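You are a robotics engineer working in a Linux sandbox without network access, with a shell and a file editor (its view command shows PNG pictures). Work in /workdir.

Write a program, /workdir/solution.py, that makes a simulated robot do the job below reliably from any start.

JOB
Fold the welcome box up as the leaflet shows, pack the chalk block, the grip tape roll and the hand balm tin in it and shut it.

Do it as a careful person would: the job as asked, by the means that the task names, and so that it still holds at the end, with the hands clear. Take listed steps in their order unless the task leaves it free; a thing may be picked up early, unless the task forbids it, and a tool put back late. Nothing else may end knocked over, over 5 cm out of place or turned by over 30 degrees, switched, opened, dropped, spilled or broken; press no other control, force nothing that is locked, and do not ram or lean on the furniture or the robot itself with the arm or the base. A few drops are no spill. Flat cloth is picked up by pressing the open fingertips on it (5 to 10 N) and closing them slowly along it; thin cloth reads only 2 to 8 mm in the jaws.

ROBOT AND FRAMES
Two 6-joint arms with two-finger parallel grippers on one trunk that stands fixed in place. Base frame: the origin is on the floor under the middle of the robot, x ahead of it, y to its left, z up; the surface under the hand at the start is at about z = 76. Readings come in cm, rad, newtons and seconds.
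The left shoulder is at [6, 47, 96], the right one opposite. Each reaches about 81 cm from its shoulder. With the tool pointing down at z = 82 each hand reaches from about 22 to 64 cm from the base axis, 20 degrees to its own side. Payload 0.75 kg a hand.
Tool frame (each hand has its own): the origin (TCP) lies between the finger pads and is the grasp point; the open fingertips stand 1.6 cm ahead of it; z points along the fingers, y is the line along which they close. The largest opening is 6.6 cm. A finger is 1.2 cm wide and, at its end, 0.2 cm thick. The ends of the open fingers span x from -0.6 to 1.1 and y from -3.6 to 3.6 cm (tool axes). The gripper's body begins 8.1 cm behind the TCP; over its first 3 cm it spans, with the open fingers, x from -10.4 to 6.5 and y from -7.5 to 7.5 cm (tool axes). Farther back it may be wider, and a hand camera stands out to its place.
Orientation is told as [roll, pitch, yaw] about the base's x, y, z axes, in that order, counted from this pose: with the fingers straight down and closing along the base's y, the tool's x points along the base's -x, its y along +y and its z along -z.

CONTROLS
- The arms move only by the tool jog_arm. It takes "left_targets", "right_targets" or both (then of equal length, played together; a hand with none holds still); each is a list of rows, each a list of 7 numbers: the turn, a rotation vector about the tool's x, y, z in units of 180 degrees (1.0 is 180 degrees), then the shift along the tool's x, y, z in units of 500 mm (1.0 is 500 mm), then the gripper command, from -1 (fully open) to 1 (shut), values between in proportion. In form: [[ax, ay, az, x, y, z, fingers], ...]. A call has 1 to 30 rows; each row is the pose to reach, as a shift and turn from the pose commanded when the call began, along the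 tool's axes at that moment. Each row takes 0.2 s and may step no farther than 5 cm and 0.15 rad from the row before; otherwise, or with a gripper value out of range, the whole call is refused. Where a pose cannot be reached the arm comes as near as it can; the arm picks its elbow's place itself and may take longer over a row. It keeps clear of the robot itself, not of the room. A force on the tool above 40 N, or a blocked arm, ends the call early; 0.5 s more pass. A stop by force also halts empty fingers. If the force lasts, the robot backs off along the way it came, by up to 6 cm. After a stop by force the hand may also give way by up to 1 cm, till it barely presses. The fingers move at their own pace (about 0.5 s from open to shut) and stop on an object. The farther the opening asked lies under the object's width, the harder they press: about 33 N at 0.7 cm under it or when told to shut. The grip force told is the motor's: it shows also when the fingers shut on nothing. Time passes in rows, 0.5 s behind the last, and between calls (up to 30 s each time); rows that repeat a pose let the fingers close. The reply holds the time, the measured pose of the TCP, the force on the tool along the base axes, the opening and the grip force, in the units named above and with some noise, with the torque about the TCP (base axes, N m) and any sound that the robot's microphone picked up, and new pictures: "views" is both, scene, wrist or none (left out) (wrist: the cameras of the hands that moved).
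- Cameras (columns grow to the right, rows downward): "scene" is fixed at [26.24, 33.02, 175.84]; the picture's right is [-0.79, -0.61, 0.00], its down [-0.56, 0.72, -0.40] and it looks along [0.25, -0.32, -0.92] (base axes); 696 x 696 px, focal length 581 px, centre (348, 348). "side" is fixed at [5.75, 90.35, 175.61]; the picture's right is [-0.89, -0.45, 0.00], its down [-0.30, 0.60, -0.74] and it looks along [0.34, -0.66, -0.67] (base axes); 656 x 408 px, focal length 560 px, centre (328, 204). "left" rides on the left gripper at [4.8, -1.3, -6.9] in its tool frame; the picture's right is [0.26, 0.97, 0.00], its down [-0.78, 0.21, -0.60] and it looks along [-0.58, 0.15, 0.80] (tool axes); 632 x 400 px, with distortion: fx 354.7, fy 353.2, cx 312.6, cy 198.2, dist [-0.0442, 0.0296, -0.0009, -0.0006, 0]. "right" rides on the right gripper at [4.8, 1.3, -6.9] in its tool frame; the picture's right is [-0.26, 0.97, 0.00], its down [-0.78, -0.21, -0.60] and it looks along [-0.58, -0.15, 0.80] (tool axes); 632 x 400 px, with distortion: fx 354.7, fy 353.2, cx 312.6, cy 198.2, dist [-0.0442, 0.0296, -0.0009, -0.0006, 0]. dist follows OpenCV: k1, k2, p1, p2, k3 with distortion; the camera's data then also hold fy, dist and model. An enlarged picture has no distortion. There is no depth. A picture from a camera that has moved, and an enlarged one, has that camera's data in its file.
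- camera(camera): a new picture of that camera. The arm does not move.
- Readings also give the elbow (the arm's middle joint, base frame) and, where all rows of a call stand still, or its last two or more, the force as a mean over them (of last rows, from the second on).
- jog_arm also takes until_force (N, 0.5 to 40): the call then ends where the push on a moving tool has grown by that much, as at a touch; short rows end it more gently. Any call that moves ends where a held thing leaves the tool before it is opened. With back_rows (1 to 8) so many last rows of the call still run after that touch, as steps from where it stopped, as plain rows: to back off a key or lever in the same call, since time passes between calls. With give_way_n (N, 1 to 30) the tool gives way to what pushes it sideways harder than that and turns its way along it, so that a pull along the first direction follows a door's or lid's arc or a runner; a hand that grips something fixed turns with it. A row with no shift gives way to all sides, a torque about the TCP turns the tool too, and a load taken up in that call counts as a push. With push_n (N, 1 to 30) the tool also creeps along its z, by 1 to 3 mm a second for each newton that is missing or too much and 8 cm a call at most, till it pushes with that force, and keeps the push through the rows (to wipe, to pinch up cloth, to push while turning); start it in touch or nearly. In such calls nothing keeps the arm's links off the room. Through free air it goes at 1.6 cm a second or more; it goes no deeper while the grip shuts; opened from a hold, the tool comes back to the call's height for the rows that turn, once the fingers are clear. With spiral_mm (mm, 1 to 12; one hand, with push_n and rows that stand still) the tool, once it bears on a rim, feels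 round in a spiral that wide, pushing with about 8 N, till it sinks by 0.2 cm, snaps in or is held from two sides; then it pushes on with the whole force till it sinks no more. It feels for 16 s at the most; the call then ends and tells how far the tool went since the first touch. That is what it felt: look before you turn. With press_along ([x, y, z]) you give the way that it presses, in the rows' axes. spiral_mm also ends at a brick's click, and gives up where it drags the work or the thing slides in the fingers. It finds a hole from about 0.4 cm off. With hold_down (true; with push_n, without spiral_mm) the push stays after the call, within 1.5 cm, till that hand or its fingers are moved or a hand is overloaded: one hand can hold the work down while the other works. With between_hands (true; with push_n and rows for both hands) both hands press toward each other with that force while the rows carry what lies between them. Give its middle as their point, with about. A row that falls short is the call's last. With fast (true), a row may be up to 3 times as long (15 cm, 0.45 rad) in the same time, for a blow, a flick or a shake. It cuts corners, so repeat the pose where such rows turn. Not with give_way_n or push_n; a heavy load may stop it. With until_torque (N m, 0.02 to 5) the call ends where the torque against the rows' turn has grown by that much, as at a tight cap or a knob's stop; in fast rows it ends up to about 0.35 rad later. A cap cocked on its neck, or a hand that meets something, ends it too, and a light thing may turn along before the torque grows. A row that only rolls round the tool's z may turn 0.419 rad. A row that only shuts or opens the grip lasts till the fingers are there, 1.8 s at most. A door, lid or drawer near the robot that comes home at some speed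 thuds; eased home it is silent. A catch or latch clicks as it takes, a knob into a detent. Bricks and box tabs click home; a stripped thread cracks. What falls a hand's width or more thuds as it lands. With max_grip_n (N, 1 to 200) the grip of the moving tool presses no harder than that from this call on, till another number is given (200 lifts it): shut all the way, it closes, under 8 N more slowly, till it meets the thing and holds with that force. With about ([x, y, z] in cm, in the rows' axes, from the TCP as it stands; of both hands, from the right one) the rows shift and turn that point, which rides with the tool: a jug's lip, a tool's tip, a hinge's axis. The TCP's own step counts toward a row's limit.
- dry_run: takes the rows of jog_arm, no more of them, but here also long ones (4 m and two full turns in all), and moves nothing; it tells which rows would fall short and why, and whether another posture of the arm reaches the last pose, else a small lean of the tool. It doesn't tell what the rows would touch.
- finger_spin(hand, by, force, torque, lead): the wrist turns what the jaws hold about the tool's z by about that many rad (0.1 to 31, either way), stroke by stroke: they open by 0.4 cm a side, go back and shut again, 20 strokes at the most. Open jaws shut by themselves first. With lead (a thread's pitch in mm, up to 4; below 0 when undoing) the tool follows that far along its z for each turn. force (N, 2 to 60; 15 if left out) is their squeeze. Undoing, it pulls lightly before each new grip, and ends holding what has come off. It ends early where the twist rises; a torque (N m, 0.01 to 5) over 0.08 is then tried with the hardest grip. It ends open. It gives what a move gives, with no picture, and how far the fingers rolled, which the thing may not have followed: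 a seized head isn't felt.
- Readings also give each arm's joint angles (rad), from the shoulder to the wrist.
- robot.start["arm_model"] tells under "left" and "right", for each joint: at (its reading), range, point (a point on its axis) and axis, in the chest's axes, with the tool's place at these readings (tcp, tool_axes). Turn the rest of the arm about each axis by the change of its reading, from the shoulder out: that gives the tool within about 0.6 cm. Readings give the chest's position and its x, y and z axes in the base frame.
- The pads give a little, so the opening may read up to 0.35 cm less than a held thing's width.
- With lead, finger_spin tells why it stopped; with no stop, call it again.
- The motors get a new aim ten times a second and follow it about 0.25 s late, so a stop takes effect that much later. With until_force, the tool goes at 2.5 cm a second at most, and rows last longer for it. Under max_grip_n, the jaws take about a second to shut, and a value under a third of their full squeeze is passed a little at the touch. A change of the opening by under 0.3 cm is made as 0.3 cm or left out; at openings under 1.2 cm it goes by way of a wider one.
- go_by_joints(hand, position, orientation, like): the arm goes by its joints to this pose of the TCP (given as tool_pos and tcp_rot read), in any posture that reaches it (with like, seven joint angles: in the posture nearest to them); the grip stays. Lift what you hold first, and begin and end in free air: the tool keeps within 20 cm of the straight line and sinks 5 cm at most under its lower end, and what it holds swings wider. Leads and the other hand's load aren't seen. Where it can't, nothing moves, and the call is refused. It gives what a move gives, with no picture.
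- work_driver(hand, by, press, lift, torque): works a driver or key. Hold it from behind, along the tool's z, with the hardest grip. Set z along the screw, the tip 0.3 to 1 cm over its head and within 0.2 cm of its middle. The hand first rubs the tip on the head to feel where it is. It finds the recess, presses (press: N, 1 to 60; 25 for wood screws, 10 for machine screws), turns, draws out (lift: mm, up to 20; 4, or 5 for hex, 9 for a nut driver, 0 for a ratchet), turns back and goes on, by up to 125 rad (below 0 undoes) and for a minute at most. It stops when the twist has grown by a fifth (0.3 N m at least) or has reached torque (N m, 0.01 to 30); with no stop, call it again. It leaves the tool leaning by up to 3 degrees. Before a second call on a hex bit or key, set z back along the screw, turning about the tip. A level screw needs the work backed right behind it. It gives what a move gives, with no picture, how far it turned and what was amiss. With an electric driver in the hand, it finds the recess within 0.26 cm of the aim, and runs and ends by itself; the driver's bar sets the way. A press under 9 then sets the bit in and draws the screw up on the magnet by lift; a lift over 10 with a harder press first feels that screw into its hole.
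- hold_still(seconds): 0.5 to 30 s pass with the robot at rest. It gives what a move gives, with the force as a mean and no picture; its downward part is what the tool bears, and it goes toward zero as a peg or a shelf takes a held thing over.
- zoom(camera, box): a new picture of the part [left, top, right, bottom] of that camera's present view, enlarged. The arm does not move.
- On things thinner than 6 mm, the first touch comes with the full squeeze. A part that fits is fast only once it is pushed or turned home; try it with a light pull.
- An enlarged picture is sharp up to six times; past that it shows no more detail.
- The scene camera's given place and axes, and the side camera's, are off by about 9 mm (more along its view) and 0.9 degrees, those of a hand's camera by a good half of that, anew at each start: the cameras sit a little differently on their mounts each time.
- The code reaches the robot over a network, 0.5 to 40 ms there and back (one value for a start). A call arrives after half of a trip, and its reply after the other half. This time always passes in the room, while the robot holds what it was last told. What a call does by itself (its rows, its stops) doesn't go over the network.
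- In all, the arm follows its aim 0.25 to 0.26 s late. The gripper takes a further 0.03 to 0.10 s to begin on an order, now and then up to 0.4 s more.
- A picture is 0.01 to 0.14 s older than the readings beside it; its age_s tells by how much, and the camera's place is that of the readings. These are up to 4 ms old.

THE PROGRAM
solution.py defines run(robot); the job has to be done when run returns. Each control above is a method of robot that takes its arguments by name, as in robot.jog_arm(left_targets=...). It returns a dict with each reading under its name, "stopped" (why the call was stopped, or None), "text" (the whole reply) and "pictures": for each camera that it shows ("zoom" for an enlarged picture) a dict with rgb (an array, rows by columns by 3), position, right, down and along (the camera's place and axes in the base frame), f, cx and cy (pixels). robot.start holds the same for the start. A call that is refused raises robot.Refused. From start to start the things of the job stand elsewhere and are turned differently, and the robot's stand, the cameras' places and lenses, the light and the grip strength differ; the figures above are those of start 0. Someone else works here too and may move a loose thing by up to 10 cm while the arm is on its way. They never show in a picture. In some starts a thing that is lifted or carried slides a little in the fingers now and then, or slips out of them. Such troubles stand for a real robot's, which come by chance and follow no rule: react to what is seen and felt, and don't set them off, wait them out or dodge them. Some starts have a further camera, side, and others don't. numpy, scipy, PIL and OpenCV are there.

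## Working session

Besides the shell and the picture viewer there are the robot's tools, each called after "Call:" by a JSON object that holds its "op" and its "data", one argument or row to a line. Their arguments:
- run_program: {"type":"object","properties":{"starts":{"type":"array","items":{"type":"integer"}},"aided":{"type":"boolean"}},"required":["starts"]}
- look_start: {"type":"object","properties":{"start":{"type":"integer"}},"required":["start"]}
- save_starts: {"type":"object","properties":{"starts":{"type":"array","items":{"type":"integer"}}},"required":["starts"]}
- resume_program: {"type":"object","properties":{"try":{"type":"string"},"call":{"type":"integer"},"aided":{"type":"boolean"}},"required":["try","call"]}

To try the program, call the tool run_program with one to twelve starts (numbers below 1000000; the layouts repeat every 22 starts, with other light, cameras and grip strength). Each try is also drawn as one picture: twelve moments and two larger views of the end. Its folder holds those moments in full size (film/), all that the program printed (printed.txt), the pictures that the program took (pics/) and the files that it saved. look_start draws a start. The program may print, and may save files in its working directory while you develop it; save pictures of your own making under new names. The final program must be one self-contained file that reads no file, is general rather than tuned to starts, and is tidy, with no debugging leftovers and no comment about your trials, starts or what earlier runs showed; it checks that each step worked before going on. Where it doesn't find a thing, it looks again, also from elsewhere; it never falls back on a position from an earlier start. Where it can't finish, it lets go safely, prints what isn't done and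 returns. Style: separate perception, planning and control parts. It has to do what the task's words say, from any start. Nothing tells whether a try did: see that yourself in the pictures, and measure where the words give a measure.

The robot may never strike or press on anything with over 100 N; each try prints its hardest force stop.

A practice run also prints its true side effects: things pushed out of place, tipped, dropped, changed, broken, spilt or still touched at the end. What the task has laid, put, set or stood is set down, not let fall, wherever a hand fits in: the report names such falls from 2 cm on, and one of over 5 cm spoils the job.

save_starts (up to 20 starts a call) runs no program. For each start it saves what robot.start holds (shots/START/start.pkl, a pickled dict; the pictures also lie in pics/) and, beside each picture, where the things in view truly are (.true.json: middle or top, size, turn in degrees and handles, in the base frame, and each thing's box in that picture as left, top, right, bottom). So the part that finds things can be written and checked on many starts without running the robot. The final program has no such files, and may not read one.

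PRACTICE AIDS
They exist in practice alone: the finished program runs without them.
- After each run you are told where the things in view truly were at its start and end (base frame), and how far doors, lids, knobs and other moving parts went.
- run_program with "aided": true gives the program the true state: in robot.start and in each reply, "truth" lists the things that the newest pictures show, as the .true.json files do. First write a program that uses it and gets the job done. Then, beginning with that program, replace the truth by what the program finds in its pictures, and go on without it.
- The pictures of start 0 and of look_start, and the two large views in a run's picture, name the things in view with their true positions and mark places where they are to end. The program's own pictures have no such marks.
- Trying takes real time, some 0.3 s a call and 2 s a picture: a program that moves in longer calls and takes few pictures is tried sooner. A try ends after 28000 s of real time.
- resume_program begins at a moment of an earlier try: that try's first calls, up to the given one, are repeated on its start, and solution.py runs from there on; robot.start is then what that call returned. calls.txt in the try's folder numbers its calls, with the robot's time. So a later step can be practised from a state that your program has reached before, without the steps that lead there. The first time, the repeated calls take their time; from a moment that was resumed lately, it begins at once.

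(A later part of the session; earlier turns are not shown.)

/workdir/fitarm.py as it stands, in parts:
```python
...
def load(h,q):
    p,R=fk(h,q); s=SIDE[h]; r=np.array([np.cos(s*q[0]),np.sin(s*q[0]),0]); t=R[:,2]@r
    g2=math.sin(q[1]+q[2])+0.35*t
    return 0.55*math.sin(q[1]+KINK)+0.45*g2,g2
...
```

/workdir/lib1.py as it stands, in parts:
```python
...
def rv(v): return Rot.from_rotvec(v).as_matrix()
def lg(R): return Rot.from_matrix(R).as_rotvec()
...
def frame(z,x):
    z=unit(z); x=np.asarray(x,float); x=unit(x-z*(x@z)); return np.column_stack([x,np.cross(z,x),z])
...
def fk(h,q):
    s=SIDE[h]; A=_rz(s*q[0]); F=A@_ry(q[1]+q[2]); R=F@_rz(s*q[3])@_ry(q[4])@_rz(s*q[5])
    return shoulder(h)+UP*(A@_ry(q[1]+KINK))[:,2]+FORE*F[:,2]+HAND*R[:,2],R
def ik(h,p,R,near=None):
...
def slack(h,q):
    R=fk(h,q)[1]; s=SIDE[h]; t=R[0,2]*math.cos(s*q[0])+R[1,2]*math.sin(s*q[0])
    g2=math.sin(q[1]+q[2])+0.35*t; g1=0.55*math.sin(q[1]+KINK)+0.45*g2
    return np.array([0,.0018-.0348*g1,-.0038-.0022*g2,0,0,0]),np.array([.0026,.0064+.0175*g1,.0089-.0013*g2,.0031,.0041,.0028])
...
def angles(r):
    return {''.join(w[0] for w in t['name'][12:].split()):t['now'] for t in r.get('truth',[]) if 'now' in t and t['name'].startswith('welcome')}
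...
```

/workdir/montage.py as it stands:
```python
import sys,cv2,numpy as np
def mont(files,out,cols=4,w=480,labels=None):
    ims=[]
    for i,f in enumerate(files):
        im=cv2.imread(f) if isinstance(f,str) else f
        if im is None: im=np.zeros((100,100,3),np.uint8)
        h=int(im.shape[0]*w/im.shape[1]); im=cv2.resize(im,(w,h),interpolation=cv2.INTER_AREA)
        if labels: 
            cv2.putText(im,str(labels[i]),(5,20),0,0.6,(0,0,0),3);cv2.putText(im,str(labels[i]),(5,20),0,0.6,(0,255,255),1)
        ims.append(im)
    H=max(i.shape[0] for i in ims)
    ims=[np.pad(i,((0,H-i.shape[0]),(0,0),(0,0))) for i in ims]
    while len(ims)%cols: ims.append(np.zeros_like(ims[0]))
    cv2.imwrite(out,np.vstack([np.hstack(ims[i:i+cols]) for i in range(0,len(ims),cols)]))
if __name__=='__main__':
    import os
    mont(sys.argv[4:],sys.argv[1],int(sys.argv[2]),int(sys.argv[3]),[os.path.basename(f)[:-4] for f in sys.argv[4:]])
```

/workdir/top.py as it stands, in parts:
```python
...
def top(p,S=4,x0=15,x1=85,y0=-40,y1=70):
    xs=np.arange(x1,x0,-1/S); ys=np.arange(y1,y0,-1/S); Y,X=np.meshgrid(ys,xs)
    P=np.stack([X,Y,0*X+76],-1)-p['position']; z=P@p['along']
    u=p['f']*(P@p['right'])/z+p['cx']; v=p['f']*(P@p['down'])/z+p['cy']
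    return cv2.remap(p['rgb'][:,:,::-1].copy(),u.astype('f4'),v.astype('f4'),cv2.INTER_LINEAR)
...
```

```bash
cd /workdir && cat > geo.py <<'EOF'
import math
import cv2
import numpy as np
from scipy.spatial.transform import Rotation

UP = np.array([0.0, 0.0, 1.0])


def sind(a):
    return math.sin(math.radians(a))


def cosd(a):
    return math.cos(math.radians(a))


def unit(v):
    v = np.asarray(v, float)
    return v / np.linalg.norm(v)


def turn(vector):
    return cv2.Rodrigues(np.asarray(vector, float))[0]


def turn_vector(matrix):
    return Rotation.from_matrix(matrix).as_rotvec()


def about(axis, degrees):
    return turn(np.asarray(axis, float) * math.radians(degrees))


def axes_from(z, x):
    z = unit(z)
    x = unit(np.asarray(x, float) - z * (z @ x))
    return np.column_stack([x, np.cross(z, x), z])


CARD = 0.3


def mirrored(half):
    return half + [(-x, y) for x, y in reversed(half)]


def blank_pattern():
    """name: (parent, a point of the crease, the way outward, outline), as the blank lies flat."""
    panels = {
        'base': (None, None, None, mirrored([(8.65, -7.16), (8.65, 7.16)])),
        'front': ('base', (0, -7.16), (0, -1), mirrored([(8.8, -7.16), (8.8, -11.47)])),
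        'top': ('front', (0, -11.47), (0, -1), mirrored([(8.4, -11.47), (8.4, -12.14)])),
        'inner': ('top', (0, -12.14), (0, -1), mirrored(
            [(8.4, -12.14), (8.1, -16.22), (6.5, -16.22), (6.33, -16.52), (3.2, -16.52), (3.05, -16.22)])),
        'back': ('base', (0, 7.16), (0, 1), mirrored([(8.65, 7.16), (8.65, 11.47)])),
        'lid': ('back', (0, 11.47), (0, 1), mirrored([(8.3, 11.47), (8.3, 24.8)])),
        'flap': ('lid', (0, 24.8), (0, 1), mirrored([(7.73, 24.8), (6.58, 28.26)])),
    }
    right = {
        'side': ('base', (8.65, 0), (1, 0), [(8.65, -6.9), (12.96, -6.9), (12.96, 6.9), (8.65, 6.9)]),
        'front ear': ('side', (10.9, -6.83), (0, -1),
                      [(9.0, -6.83), (9.0, -12.39), (11.77, -12.39), (12.78, -10.4), (12.78, -6.83)]),
        'back ear': ('side', (10.9, 6.83), (0, 1),
                     [(9.0, 6.83), (9.0, 11.85), (11.8, 11.85), (12.78, 9.85), (12.78, 6.83)]),
        'wing': ('lid', (8.22, 18), (1, 0), [(8.22, 24.05), (11.73, 22.75), (11.73, 15.9), (11.02, 14.55),
                                            (10.33, 13.46), (9.66, 12.73), (8.95, 12.23), (8.22, 12.1)]),
    }
    for side, s in (('left ', -1), ('right ', 1)):
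        for name, (parent, (hx, hy), (ox, oy), outline) in right.items():
            parent = side + parent if parent == 'side' else parent
            panels[side + name] = (parent, (s * hx, hy), (s * ox, oy), [(s * x, y) for x, y in outline])
    return panels


PANELS = blank_pattern()


class Box:
    """The place of the blank and the angle of each crease in degrees."""

    def __init__(self, origin, yaw, angles=None):
        self.origin, self.yaw = np.array(origin, float), float(yaw)
        self.angles = dict.fromkeys(PANELS, 0.0)
        self.angles.update(angles or {})

    def copy(self, **angles):
        return Box(self.origin, self.yaw, {**self.angles, **angles})

    @property
    def axes(self):
        return about(UP, self.yaw)

    def at(self, x, y, z=0.0):
        return self.origin + self.axes @ np.array([x, y, z], float)

    def placing(self, name):
        """Rotation and shift that take a point of the flat pattern to the base frame."""
        parent, crease, outward, _ = PANELS[name]
        if parent is None:
            return self.axes, self.origin
        R, t = self.placing(parent)
        fold = about([outward[1], -outward[0], 0], self.angles[name])
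        pivot = np.array([*crease, CARD / 2])
        return R @ fold, t + R @ (pivot - fold @ pivot)

    def on(self, name, x, y, z=CARD / 2):
        R, t = self.placing(name)
        return t + R @ np.array([x, y, z], float)
EOF
cat > fit0.py <<'EOF'
from geo import *
import pickle,sys
def inside(poly,P):
    poly=np.asarray(poly,float); x,y=P[:,0,None],P[:,1,None]; a=poly; b=np.roll(poly,-1,0)
    with np.errstate(all='ignore'):
        return (((a[:,1]>y)!=(b[:,1]>y))&(x<a[:,0]+(y-a[:,1])*(b[:,0]-a[:,0])/(b[:,1]-a[:,1]))).sum(1)%2==1
def rim(step=0.4):
    out={}
    for n,(_,_,_,o) in PANELS.items():
        P=[];N=[];o=np.array(o,float)
        for a,b in zip(o,np.roll(o,-1,0)):
            L=np.linalg.norm(b-a); d=(b-a)/L; k=int((L-0.4)/step)+1
            if L<0.6: continue
            p=(a+b)/2+np.outer((np.arange(k)-(k-1)/2)*step,d); nn=np.array([d[1],-d[0]])
            if inside(o,((a+b)/2+nn*0.02)[None])[0]: nn=-nn
            P.append(p);N.append(np.tile(nn,(k,1)))
        P=np.vstack(P);N=np.vstack(N); ok=np.ones(len(P),bool)
        for m,(_,_,_,q) in PANELS.items(): ok&=~inside(q,P+N*0.05)&~inside(q,P+N*0.45)
        out[n]=(P[ok],N[ok])
    return out
RIM=rim()
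def project(pic,p,R,X):
    d=(X-p)@R; x=d[:,:2]/np.maximum(d[:,2:],0.1); r2=(x*x).sum(1,keepdims=True); k1,k2,p1,p2,_=pic.get('dist',[0]*5)
    r2=np.minimum(r2,1.5); u,v=x[:,:1],x[:,1:]
    x=x*(1+k1*r2+k2*r2*r2)+np.hstack([2*p1*u*v+p2*(r2+2*u*u),p1*(r2+2*v*v)+2*p2*u*v])
    return x*[pic['f'],pic.get('fy',pic['f'])]+[pic['cx'],pic['cy']]
def cam(pic):
    U,_,V=np.linalg.svd(np.column_stack([pic['right'],pic['down'],pic['along']])); return np.array(pic['position'],float),U@V
def chans(pic):
    im=cv2.GaussianBlur(pic['rgb'].astype('f4'),(0,0),0.8); d=im[...,2]-im[...,0]
    return d,d/(im[...,2]+im[...,0]+12)
def samp(a,u): return cv2.remap(a,u[...,0].astype('f4'),u[...,1].astype('f4'),cv2.INTER_LINEAR,borderMode=cv2.BORDER_CONSTANT,borderValue=0)
def edges(ch,u,n,r):
    s=np.arange(-r-3,r+3.1,0.5); U=u[:,None]+s[None,:,None]*n[:,None]; d=samp(ch[0],U); b=samp(ch[1],U)
    g=d[:,4:-8]-d[:,8:-4]; ok=(b[:,:-12]>0.27)&(b[:,12:]<-0.03)
    sc=np.where(ok,g,0); i=sc.argmax(1); k=np.arange(len(u)); good=(sc[k,i]>8)
    j=np.clip(i[:,None]+np.arange(-3,4),0,g.shape[1]-1); w=np.maximum(g[k[:,None],j]-0.5*g[k,i][:,None],0)+1e-6
    return (s[6:-6][j]*w).sum(1)/w.sum(1),good
def fit(pic,box,name=None):
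    p,R=cam(pic); ch=chans(pic)
    P=np.vstack([v[0] for v in RIM.values()]); N=np.vstack([v[1] for v in RIM.values()])
    X=np.c_[P,np.full(len(P),CARD)]@box.axes.T+box.origin; N=np.c_[N,0*N[:,0]]@box.axes.T; T=np.cross(UP,N)
    x=np.zeros(6); sig=np.r_[[1.5]*3,[0.08]*3]
    f=lambda x,X:project(pic,p+x[:3],turn(x[3:])@R,X)
    for r in (45,30,20,12,8,5,4,3,3):
        u=f(x,X); t=f(x,X+0.05*T)-u; n=np.c_[t[:,1],-t[:,0]]; n/=np.linalg.norm(n,axis=1)[:,None]; n*=np.sign(((f(x,X+0.05*N)-u)*n).sum(1))[:,None]
        e,ok=edges(ch,u,n,r); ok&=(u[:,0]>4)&(u[:,0]<627)&(u[:,1]>4)&(u[:,1]<395)
        m=u+e[:,None]*n
        for it in range(4):
            u=f(x,X); res=((m-u)*n).sum(1); J=np.stack([((f(x+d*1e-4,X)-u)*n).sum(1)/1e-4 for d in np.eye(6)],1)
            s=max(0.5,r/5); w=ok/(1+(res/s)**2)/s**2/4; H=J.T@(J*w[:,None])+np.diag(sig**-2)
            x+=np.linalg.solve(H,J.T@(w*res)-x/sig**2)
    if name:
        im=pic['rgb'][:,:,::-1].copy()
        for a,o,rr in zip(u,ok,res):
            if abs(a).max()<2000: cv2.circle(im,(int(a[0]+.5),int(a[1]+.5)),1,(0,255,0) if o and abs(rr)<1 else (0,0,255),-1)
        cv2.imwrite(name,im)
    return p+x[:3],turn(x[3:])@R,ok,res,np.sqrt(np.diag(np.linalg.inv(H))),(P,N@box.axes,((f(x,X+0.05*N)-u)*n).sum(1)/0.05)
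if __name__=='__main__':
    np.set_printoptions(precision=2,suppress=True,linewidth=170)
    for st in sys.argv[1:]:
        out,c,yaw=pickle.load(open(f'runs/021_start{st}/d.pkl','rb')); box=Box(c,yaw); res=[]
        for i,o in enumerate(out):
            p0,R0=cam(o['pic']); p,R,ok,r,sd,ex=fit(o['pic'],box,f'v/f{i:02d}.png'); tp,tR=o['tcp']; tip=tp+1.6*tR[:,2]
            D=R@R0.T; e=p+D@(tip-p0)-tip
            print(o['tag'],'n',ok.sum(),'rms %.2f'%np.sqrt(np.median(r[ok]**2)),'tip err',e,'rot',np.degrees(turn_vector(D)),'tool',np.degrees(tR.T@turn_vector(D)),'sd',sd[:3].max().round(2),np.degrees(sd[3:]).max().round(2))
            res.append((p,R,ok,r,sd,ex))
        pickle.dump(res,open(f'v/res{st}.pkl','wb'))
EOF
python3 fit0.py 16 && python3 montage.py v/m.png 4 450 v/f0[0-9].png v/f1[01].png; python3 -c "
import pickle,numpy as np
o=pickle.load(open('runs/021_start16/d.pkl','rb'))[0][3]; print({k:(v.tolist() if hasattr(v,'tolist') else v) for k,v in o['pic'].items() if k!='rgb'})"
```

```text
(-60, 0, 0, 12) n 192 rms 0.07 tip err [0.16 0.39 0.12] rot [ 4.44 -1.38 -3.57] tool [-3.42  3.15  3.56] sd 0.04 0.1
(-60, 0, 0, 5) n 54 rms 0.05 tip err [0.06 0.23 0.17] rot [ 4.09 -1.1  -3.98] tool [-3.01  2.99  3.98] sd 0.15 0.39
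(-60, -25, 0, 14) n 117 rms 0.09 tip err [0.51 0.2  0.54] rot [ 4.56 -2.42 -2.64] tool [-5.09  2.73  0.54] sd 0.16 0.34
(-60, 25, 0, 8) n 194 rms 0.08 tip err [-1.06 -0.16 -0.26] rot [ 3.21  2.14 -4.61] tool [2.15 3.89 4.05] sd 0.08 0.14
(-60, 0, 35, 10) n 176 rms 0.05 tip err [ 0.73 -0.77  0.71] rot [ 2.74 -3.18 -3.87] tool [-4.13 -1.56  3.63] sd 0.09 0.14
(-60, 0, -35, 10) n 119 rms 0.10 tip err [-0.45  0.63 -0.1 ] rot [ 4.94  0.34 -3.79] tool [-2.16  5.82  0.59] sd 0.07 0.15
(0, 0, 0, 12) n 176 rms 0.07 tip err [ 0.37 -0.    0.01] rot [ 3.53 -2.74 -3.3 ] tool [-3.53 -2.73  3.32] sd 0.07 0.13
(0, -25, 0, 14) n 140 rms 0.10 tip err [ 0.18  0.26 -0.22] rot [ 4.44 -2.04 -2.7 ] tool [-5.18 -2.02  0.59] sd 0.1 0.2
(0, 0, 35, 10) n 214 rms 0.08 tip err [ 0.48 -0.45  0.41] rot [ 2.99 -4.25 -1.82] tool [-3.   -4.52 -0.93] sd 0.09 0.12
(0, 0, -35, 10) n 157 rms 0.06 tip err [-1.03 -0.12 -0.51] rot [ 3.17 -0.4  -5.07] tool [-3.2   2.52  4.39] sd 0.09 0.15
(60, 0, 0, 12) n 202 rms 0.11 tip err [ 0.55 -0.12 -0.03] rot [ 3.51 -3.48 -1.89] tool [ 1.26 -4.77  1.91] sd 0.06 0.12
(90, 0, 0, 12) n 184 rms 0.11 tip err [ 0.65 -0.03  0.02] rot [ 3.91 -3.31 -1.51] tool [ 3.3  -3.92  1.52] sd 0.07 0.13
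(90, 0, 35, 10) n 119 rms 0.05 tip err [ 0.33 -0.03 -0.55] rot [ 4.54 -2.79 -0.3 ] tool [ 2.79 -3.9  -2.35] sd 0.5 0.64
(90, 0, -35, 10) n 170 rms 0.09 tip err [ 0.4  -0.95  0.87] rot [ 2.34 -4.1  -3.09] tool [ 4.11 -0.18  3.87] sd 0.05 0.12
(0, 0, 0, 12) n 176 rms 0.07 tip err [0.35 0.   0.01] rot [ 3.54 -2.78 -3.28] tool [-3.54 -2.77  3.28] sd 0.08 0.13
(-90, 0, 0, 12) n 140 rms 0.08 tip err [0.05 0.45 0.17] rot [ 4.82 -0.9  -3.4 ] tool [-0.92  4.83  3.39] sd 0.06 0.14
(-90, 0, 35, 10) n 271 rms 0.08 tip err [ 0.31 -0.32  0.35] rot [ 3.98 -1.53 -3.71] tool [-1.54  1.14  5.32] sd 0.06 0.09
(-90, 0, -35, 10) n 138 rms 0.09 tip err [0.04 0.36 0.23] rot [ 5.7  -0.33 -2.38] tool [-0.31  6.04 -1.3 ] sd 0.07 0.18
(-150, 0, 0, 12) n 145 rms 0.06 tip err [0.3  0.33 0.18] rot [ 5.47 -1.09 -1.99] tool [4.2  3.66 2.  ] sd 0.04 0.1
(-180, 0, 0, 12) n 204 rms 0.08 tip err [0.46 0.3  0.1 ] rot [ 5.27 -1.6  -1.67] tool [5.27 1.62 1.65] sd 0.05 0.11
(-180, 0, 35, 10) n 232 rms 0.08 tip err [-0.05  0.15 -0.64] rot [ 5.29 -0.11 -2.31] tool [ 5.3  -0.75  2.18] sd 0.06 0.09
(-180, 0, -35, 10) n 103 rms 0.06 tip err [ 0.47 -0.41  1.21] rot [ 4.41 -3.79 -1.64] tool [ 4.37  3.82 -1.66] sd 0.48 0.76
(-60, 0, 0, 12) n 128 rms 0.04 tip err [0.56 0.27 0.39] rot [ 4.02 -2.21 -3.52] tool [-4.56  2.    2.95] sd 0.09 0.19
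{'position': [26.89, 53.72, 92.15], 'right': [0.7219, 0.6825, -0.1152], 'down': [0.41, -0.2877, 0.8655], 'along': [0.5575, -0.672, -0.4875], 'f': 354.7, 'cx': 312.6, 'cy': 198.2, 'fy': 353.2, 'dist': [-0.0442, 0.0296, -0.0009, -0.0006, 0.0], 'model': 'radial', 'age_s': 0.033}
```

View /workdir/v/m.png

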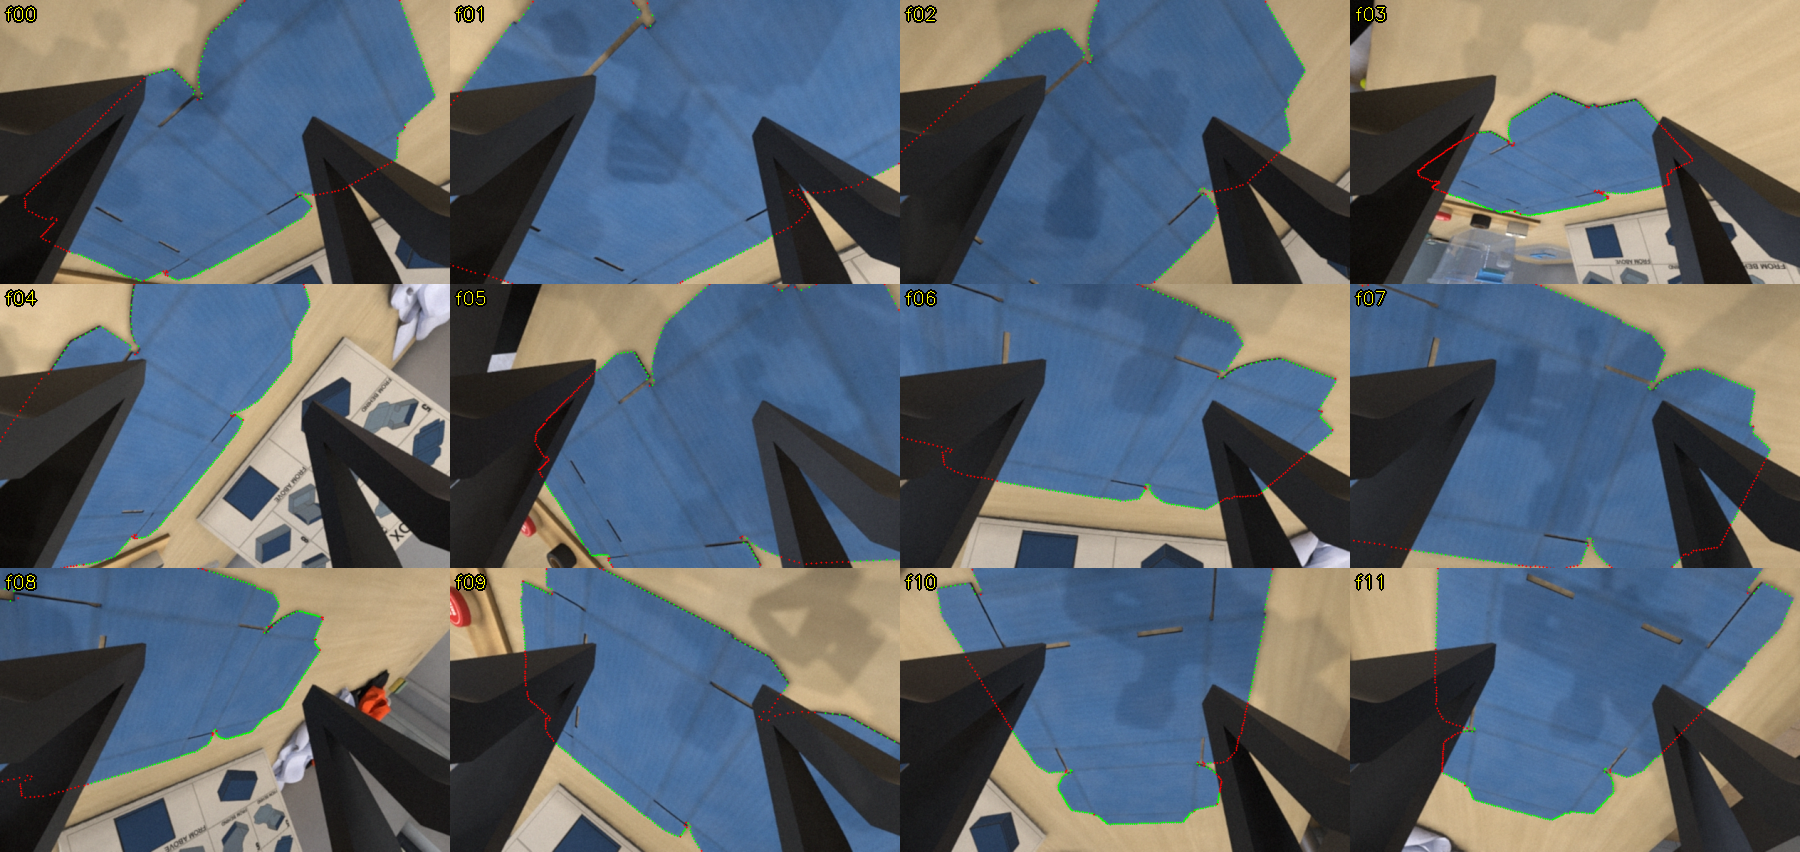

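```bash
cd /workdir && python3 fit0.py 15 19 >/dev/null; cat > cal0.py <<'EOF'
import pickle,sys,numpy as np
from lib1 import fk,ik,rv,lg,slack
from fit0 import cam
from scipy.optimize import least_squares
np.set_printoptions(precision=2,suppress=True,linewidth=170)
for st in (15,16,19):
    out,c,yaw=pickle.load(open(f'runs/021_start{st}/d.pkl','rb')); res=pickle.load(open(f'v/res{st}.pkl','rb'))
    D=[]
    for o,r in zip(out,res):
        if r[4][:3].max()>0.2 or r[2].sum()<50: continue
        tp,tR=o['tcp']; p0,R0=cam(o['pic']); q=ik('left',tp,tR,o['q']); D.append((q,tR.T@(p0-tp),tR.T@R0,r[0],r[1],r[4],o['sg'],o['tag']))
    for mode in ('off','off+base','off+base+sag','off+base+sag+bl'):
        def f(x,show=False):
            e=[]
            for q,m,M,p,R,sd,sg,tag in D:
                dq=x[:6].copy()
                if 'sag' in mode: dq=dq+x[18:24]*np.r_[0,slack('left',q)[0][1]/.035,(slack('left',q)[0][2]+.0038)/.0022,0,0,0]
                if 'bl' in mode: dq=dq+x[24:30]*sg
                P,Q=fk('left',q+dq); cp=P+Q@(m+x[6:9]); cR=Q@M@rv(x[9:12])
                if 'base' in mode: Bq=rv(x[15:18]); cp=Bq@(cp-[40,20,76])+[40,20,76]+x[12:15]; cR=Bq@cR
                ee=np.r_[cp-p,lg(cR@R.T)]; e.append(ee/sd)
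                if show: print(tag,ee[:3],np.degrees(ee[3:]),(ee[:3]+np.cross(ee[3:],Q@([0,0,1.6]-m))))
            return np.r_[np.ravel(e),x/np.r_[[.1]*6,[.5]*3,[.01]*3,[1]*3,[.05]*3,[.05]*12]]
        s=least_squares(f,np.zeros(30)); x=s.x
        print(st,len(D),mode,'chi %.2f'%np.sqrt(np.mean(s.fun[:-30]**2)),'dq',np.degrees(x[:6]),'mount',x[6:9],np.degrees(x[9:12]),'base',x[12:15],np.degrees(x[15:18]),np.degrees(x[19:21]),np.degrees(x[24:]))
        if st==16 and mode=='off+base': f(x,True)
EOF
python3 cal0.py
```

```text
15 21 off chi 2.38 dq [-0.12 -0.53  1.01  0.69 -1.69  1.54] mount [ 0.77 -0.14 -0.91] [-0.27  0.3   0.57] base [0. 0. 0.] [0. 0. 0.] [0. 0.] [0. 0. 0. 0. 0. 0.]
15 21 off+base chi 0.80 dq [-0.1  -0.29  0.63  0.72 -1.65  0.63] mount [ 0.73 -0.01 -0.79] [-0.23  0.44  0.33] base [-0.15 -0.02  0.12] [ 0.09 -0.1   0.66] [0. 0.] [0. 0. 0. 0. 0. 0.]
15 21 off+base+sag chi 0.78 dq [-0.11 -0.3   0.89  0.73 -1.64  0.64] mount [ 0.72 -0.01 -0.8 ] [-0.25  0.44  0.33] base [-0.17  0.    0.08] [ 0.12 -0.07  0.66] [-0.    0.32] [0. 0. 0. 0. 0. 0.]
15 21 off+base+sag+bl chi 0.75 dq [-0.11 -0.35  1.01  0.72 -1.63  0.63] mount [ 0.71 -0.01 -0.78] [-0.26  0.44  0.33] base [-0.15 -0.02  0.1 ] [ 0.1  -0.08  0.66] [-0.04  0.41] [ 0.03 -0.01 -0.02 -0.02 -0.02  0.01]
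16 21 off chi 2.84 dq [ 1.79  0.87 -1.04 -5.15  1.1   0.75] mount [ 0.1  -0.25 -0.21] [ 0.26  0.03 -0.08] base [0. 0. 0.] [0. 0. 0.] [0. 0.] [0. 0. 0. 0. 0. 0.]
16 21 off+base chi 0.80 dq [ 1.45 -0.11  0.12 -4.81  0.75  0.62] mount [ 0.14 -0.22 -0.22] [ 0.25 -0.09 -0.08] base [ 0.33 -0.29 -0.21] [ 0.43 -0.08 -0.21] [0. 0.] [0. 0. 0. 0. 0. 0.]
(-60, 0, 0, 12) [0.03 0.04 0.  ] [-0.03  0.13 -0.04] [ 0.01  0.04 -0.  ]
(-60, 0, 0, 5) [-0.05 -0.   -0.1 ] [-0.07 -0.18 -0.11] [-0.03 -0.02 -0.09]
(-60, -25, 0, 14) [-0.01 -0.02 -0.03] [ 0.04 -0.04  0.02] [-0.   -0.02 -0.03]
(-60, 25, 0, 8) [ 0.04 -0.   -0.11] [ 0.02  0.02 -0.12] [ 0.02 -0.01 -0.12]
(-60, 0, 35, 10) [0.02 0.01 0.04] [-0.02  0.16 -0.01] [0.01 0.01 0.02]
(-60, 0, -35, 10) [ 0.06 -0.01 -0.02] [ 0.01  0.05 -0.04] [ 0.05 -0.01 -0.02]
(0, 0, 0, 12) [ 0.02 -0.01  0.  ] [0.03 0.08 0.05] [ 0.01  0.   -0.01]
(0, -25, 0, 14) [ 0.02 -0.01 -0.02] [ 0.1   0.01 -0.03] [ 0.02  0.   -0.02]
(0, 0, 35, 10) [ 0.04  0.   -0.01] [-0.08 -0.   -0.01] [ 0.04 -0.01 -0.02]
(0, 0, -35, 10) [0.   0.02 0.03] [0.04 0.13 0.  ] [-0.01  0.03  0.02]
(60, 0, 0, 12) [-0.   -0.06 -0.  ] [ 0.05  0.   -0.05] [ 0.   -0.05  0.  ]
(90, 0, 0, 12) [-0.04 -0.09 -0.01] [ 0.07  0.04 -0.13] [-0.04 -0.08 -0.01]
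(90, 0, -35, 10) [-0.01 -0.06 -0.01] [-0.01  0.04  0.04] [-0.02 -0.06 -0.02]
(0, 0, 0, 12) [ 0.05 -0.01  0.  ] [0.02 0.1  0.06] [ 0.03  0.   -0.01]
(-90, 0, 0, 12) [0.06 0.03 0.01] [0.01 0.21 0.01] [0.03 0.03 0.  ]
(-90, 0, 35, 10) [ 0.01  0.06 -0.08] [-0.    0.12 -0.05] [-0.01  0.05 -0.09]
(-90, 0, -35, 10) [0.02 0.02 0.03] [-0.01 -0.02  0.04] [0.03 0.01 0.03]
(-150, 0, 0, 12) [-0.06  0.04  0.03] [-0.11 -0.08  0.01] [-0.05  0.02  0.03]
(-180, 0, 0, 12) [-0.07 -0.    0.08] [-0.06 -0.15 -0.01] [-0.05 -0.01  0.07]
(-180, 0, 35, 10) [-0.03  0.02  0.06] [ 0.02 -0.1   0.06] [-0.02  0.02  0.05]
(-60, 0, 0, 12) [-0.   -0.01 -0.02] [ 0.04 -0.02  0.07] [ 0.   -0.   -0.02]
16 21 off+base+sag chi 0.76 dq [ 1.45 -0.3   0.31 -4.81  0.77  0.6 ] mount [ 0.13 -0.22 -0.23] [ 0.28 -0.09 -0.08] base [ 0.35 -0.31 -0.22] [ 0.4 -0.1 -0.2] [-0.26  0.17] [0. 0. 0. 0. 0. 0.]
16 21 off+base+sag+bl chi 0.75 dq [ 1.45 -0.3   0.35 -4.81  0.76  0.6 ] mount [ 0.13 -0.22 -0.24] [ 0.28 -0.08 -0.09] base [ 0.36 -0.32 -0.2 ] [ 0.39 -0.12 -0.2 ] [-0.29  0.2 ] [-0.   -0.02 -0.01 -0.   -0.02  0.  ]
19 0 off chi nan dq [0. 0. 0. 0. 0. 0.] mount [0. 0. 0.] [0. 0. 0.] base [0. 0. 0.] [0. 0. 0.] [0. 0.] [0. 0. 0. 0. 0. 0.]
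19 0 off+base chi nan dq [0. 0. 0. 0. 0. 0.] mount [0. 0. 0.] [0. 0. 0.] base [0. 0. 0.] [0. 0. 0.] [0. 0.] [0. 0. 0. 0. 0. 0.]
19 0 off+base+sag chi nan dq [0. 0. 0. 0. 0. 0.] mount [0. 0. 0.] [0. 0. 0.] base [0. 0. 0.] [0. 0. 0.] [0. 0.] [0. 0. 0. 0. 0. 0.]
19 0 off+base+sag+bl chi nan dq [0. 0. 0. 0. 0. 0.] mount [0. 0. 0.] [0. 0. 0.] base [0. 0. 0.] [0. 0. 0.] [0. 0.] [0. 0. 0. 0. 0. 0.]
numpy/_core/fromnumeric.py:3860: RuntimeWarning: Mean of empty slice.
  return _methods._mean(a, axis=axis, dtype=dtype,
numpy/_core/_methods.py:144: RuntimeWarning: invalid value encountered in scalar divide
  ret = ret.dtype.type(ret / rcount)
numpy/_core/fromnumeric.py:3860: RuntimeWarning: Mean of empty slice.
  return _methods._mean(a, axis=axis, dtype=dtype,
numpy/_core/_methods.py:144: RuntimeWarning: invalid value encountered in scalar divide
  ret = ret.dtype.type(ret / rcount)
```

```bash
cd /workdir
python3 fit0.py 19 | head -4; python3 montage.py v/m.png 3 450 v/f0[0-5].png; python3 - <<'EOF'
import pickle,numpy as np,cv2
from fit0 import chans
for n in range(22):
    s=pickle.load(open(f'/workdir/shots/{n}/start.pkl','rb'))['pictures']; o=[]
    for c in ('scene','left','right'):
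        b=chans(s[c])[1]; bl=b[b>0.2]; wd=b[b<-0.03]
        o.append('%s blue %s wood %s'%(c[0:2],np.percentile(bl,[25,50,90]).round(2) if len(bl)>2000 else None,np.percentile(wd,[50]).round(2)))
    print(n,*o)
EOF
```

```text
(-60, 0, 0, 12) n 4 rms 0.13 tip err [ 0.1   0.46 -0.26] rot [ 1.31 -0.24  0.03] tool [-0.87  1.01 -0.03] sd 1.45 4.53
(-60, 0, 0, 5) n 0 rms nan tip err [0. 0. 0.] rot [0. 0. 0.] tool [0. 0. 0.] sd 1.5 4.58
(-60, -25, 0, 14) n 0 rms nan tip err [ 0.  0. -0.] rot [0. 0. 0.] tool [0. 0. 0.] sd 1.5 4.58
(-60, 25, 0, 8) n 0 rms nan tip err [ 0. -0.  0.] rot [0. 0. 0.] tool [0. 0. 0.] sd 1.5 4.58
0 sc blue [0.31 0.32 0.35] wood [-0.15] le blue [0.32 0.33 0.36] wood [-0.15] ri blue [0.3  0.32 0.35] wood [-0.17]
1 sc blue [0.32 0.33 0.36] wood [-0.15] le blue [0.31 0.33 0.35] wood [-0.15] ri blue [0.3  0.34 0.49] wood [-0.16]
2 sc blue [0.29 0.3  0.33] wood [-0.2] le blue [0.3  0.32 0.34] wood [-0.17] ri blue [0.29 0.3  0.34] wood [-0.19]
3 sc blue [0.32 0.33 0.36] wood [-0.16] le blue [0.31 0.32 0.35] wood [-0.13] ri blue [0.35 0.46 0.52] wood [-0.16]
4 sc blue [0.33 0.35 0.37] wood [-0.14] le blue [0.31 0.32 0.34] wood [-0.16] ri blue [0.34 0.38 0.52] wood [-0.11]
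5 sc blue [0.29 0.31 0.34] wood [-0.17] le blue [0.29 0.3  0.33] wood [-0.18] ri blue [0.25 0.26 0.29] wood [-0.22]
6 sc blue [0.31 0.33 0.37] wood [-0.16] le blue [0.3  0.32 0.34] wood [-0.18] ri blue [0.32 0.34 0.36] wood [-0.17]
7 sc blue [0.25 0.26 0.29] wood [-0.17] le blue [0.26 0.27 0.3 ] wood [-0.17] ri blue [0.3  0.31 0.34] wood [-0.2]
8 sc blue [0.31 0.32 0.35] wood [-0.16] le blue [0.29 0.3  0.32] wood [-0.19] ri blue [0.29 0.32 0.39] wood [-0.17]
9 sc blue [0.3  0.33 0.36] wood [-0.17] le blue [0.32 0.34 0.36] wood [-0.15] ri blue [0.32 0.36 0.39] wood [-0.13]
10 sc blue [0.28 0.3  0.32] wood [-0.16] le blue [0.29 0.3  0.33] wood [-0.19] ri blue [0.28 0.3  0.32] wood [-0.2]
11 sc blue [0.27 0.28 0.31] wood [-0.11] le blue [0.3  0.31 0.33] wood [-0.18] ri blue [0.28 0.31 0.47] wood [-0.18]
12 sc blue [0.29 0.31 0.34] wood [-0.17] le blue [0.29 0.3  0.32] wood [-0.19] ri blue [0.3  0.32 0.36] wood [-0.18]
13 sc blue [0.32 0.34 0.38] wood [-0.16] le blue [0.24 0.26 0.29] wood [-0.24] ri blue [0.3  0.32 0.35] wood [-0.18]
14 sc blue [0.29 0.3  0.33] wood [-0.18] le blue [0.34 0.35 0.37] wood [-0.14] ri blue [0.3  0.32 0.34] wood [-0.17]
15 sc blue [0.28 0.3  0.33] wood [-0.16] le blue [0.29 0.3  0.32] wood [-0.19] ri blue [0.27 0.28 0.31] wood [-0.22]
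16 sc blue [0.3  0.32 0.37] wood [-0.16] le blue [0.3  0.32 0.34] wood [-0.15] ri blue [0.24 0.33 0.39] wood [-0.16]
17 sc blue [0.25 0.27 0.29] wood [-0.13] le blue [0.26 0.28 0.3 ] wood [-0.19] ri blue [0.24 0.26 0.29] wood [-0.23]
18 sc blue [0.32 0.35 0.37] wood [-0.14] le blue [0.32 0.33 0.35] wood [-0.15] ri blue [0.33 0.35 0.38] wood [-0.15]
19 sc blue [0.25 0.27 0.31] wood [-0.1] le blue [0.23 0.24 0.27] wood [-0.14] ri blue [0.26 0.27 0.36] wood [-0.22]
20 sc blue [0.28 0.3  0.33] wood [-0.17] le blue [0.29 0.31 0.33] wood [-0.18] ri blue [0.27 0.29 0.33] wood [-0.21]
21 sc blue [0.28 0.29 0.32] wood [-0.09] le blue [0.28 0.29 0.31] wood [-0.19] ri blue [0.23 0.24 0.41] wood [-0.23]
numpy/_core/fromnumeric.py:3860: RuntimeWarning: Mean of empty slice.
  return _methods._mean(a, axis=axis, dtype=dtype,
numpy/_core/_methods.py:144: RuntimeWarning: invalid value encountered in scalar divide
  ret = ret.dtype.type(ret / rcount)
```

View /workdir/v/m.png

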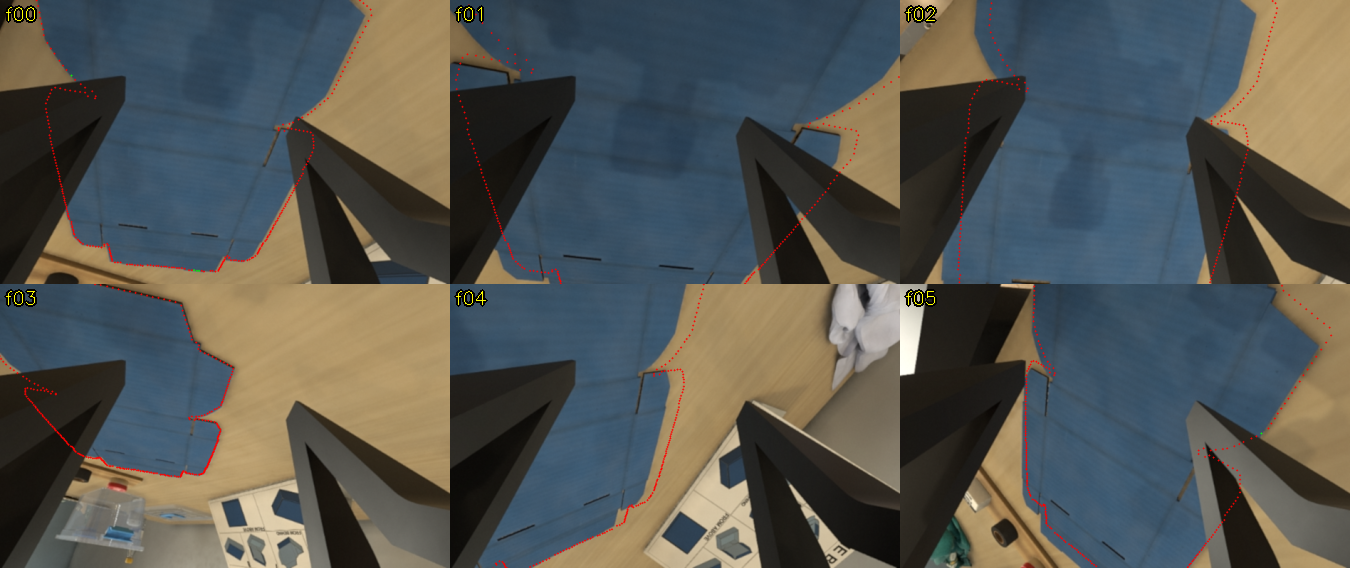

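```bash
cd /workdir && sed -i 's/>0.27/>0.17/' fit0.py && python3 fit0.py 15 16 19 >/dev/null; cat >> cal0.py <<'EOF'
        if mode=='off+base':
            import cv2; from fit0 import project
            o=out[1]; m,M=D[0][1:3]; im=cv2.resize(o['pic']['rgb'][:,:,::-1],None,fx=4,fy=4,interpolation=cv2.INTER_CUBIC); im=np.clip(im*1.8,0,255).astype('u1')
            X=np.array([[a,b,z] for a in (-.6,.6,1.1) for b in (-3.3,3.3) for z in (1.6,0)])
            for u,xx in zip(project(o['pic'],m+x[6:9],M@rv(x[9:12]),X),X): cv2.circle(im,(int(u[0]*4+1.5),int(u[1]*4+1.5)),4,(0,0,255) if xx[2] else (0,255,0),-1)
            cv2.imwrite(f'v/t{st}.png',im[250:1000,400:2100]); print(m,M)
EOF
sed -i "s/for mode in (.*):/for mode in ('off+base',):/; s/if st==16 and/if 0 and/" cal0.py; python3 cal0.py; python3 montage.py v/m.png 1 1400 v/t15.png v/t16.png v/t19.png
```

```text
15 21 off+base chi 0.80 dq [-0.11 -0.28  0.63  0.73 -1.66  0.63] mount [ 0.72 -0.01 -0.78] [-0.23  0.44  0.34] base [-0.15 -0.01  0.13] [ 0.1  -0.09  0.67] [0. 0.] [0. 0. 0. 0. 0. 0.]
[ 4.84 -1.29 -6.93] [[ 0.26 -0.77 -0.58]
 [ 0.97  0.21  0.15]
 [ 0.   -0.6   0.8 ]]
16 21 off+base chi 0.82 dq [ 1.46 -0.12  0.12 -4.8   0.76  0.61] mount [ 0.14 -0.22 -0.22] [ 0.25 -0.09 -0.08] base [ 0.33 -0.29 -0.23] [ 0.45 -0.06 -0.2 ] [0. 0.] [0. 0. 0. 0. 0. 0.]
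[ 4.77 -1.24 -6.95] [[ 0.26 -0.78 -0.58]
 [ 0.97  0.21  0.15]
 [-0.   -0.6   0.8 ]]
19 17 off+base chi 1.01 dq [-0.08  0.54  0.14 -1.03  0.89  0.84] mount [ 0.3   0.38 -0.11] [-0.1   0.38  0.19] base [ 0.39 -0.28  0.37] [-0.02 -0.48 -0.14] [0. 0.] [0. 0. 0. 0. 0. 0.]
[ 4.75 -1.3  -6.95] [[ 0.26 -0.78 -0.58]
 [ 0.97  0.21  0.15]
 [-0.   -0.6   0.8 ]]
```

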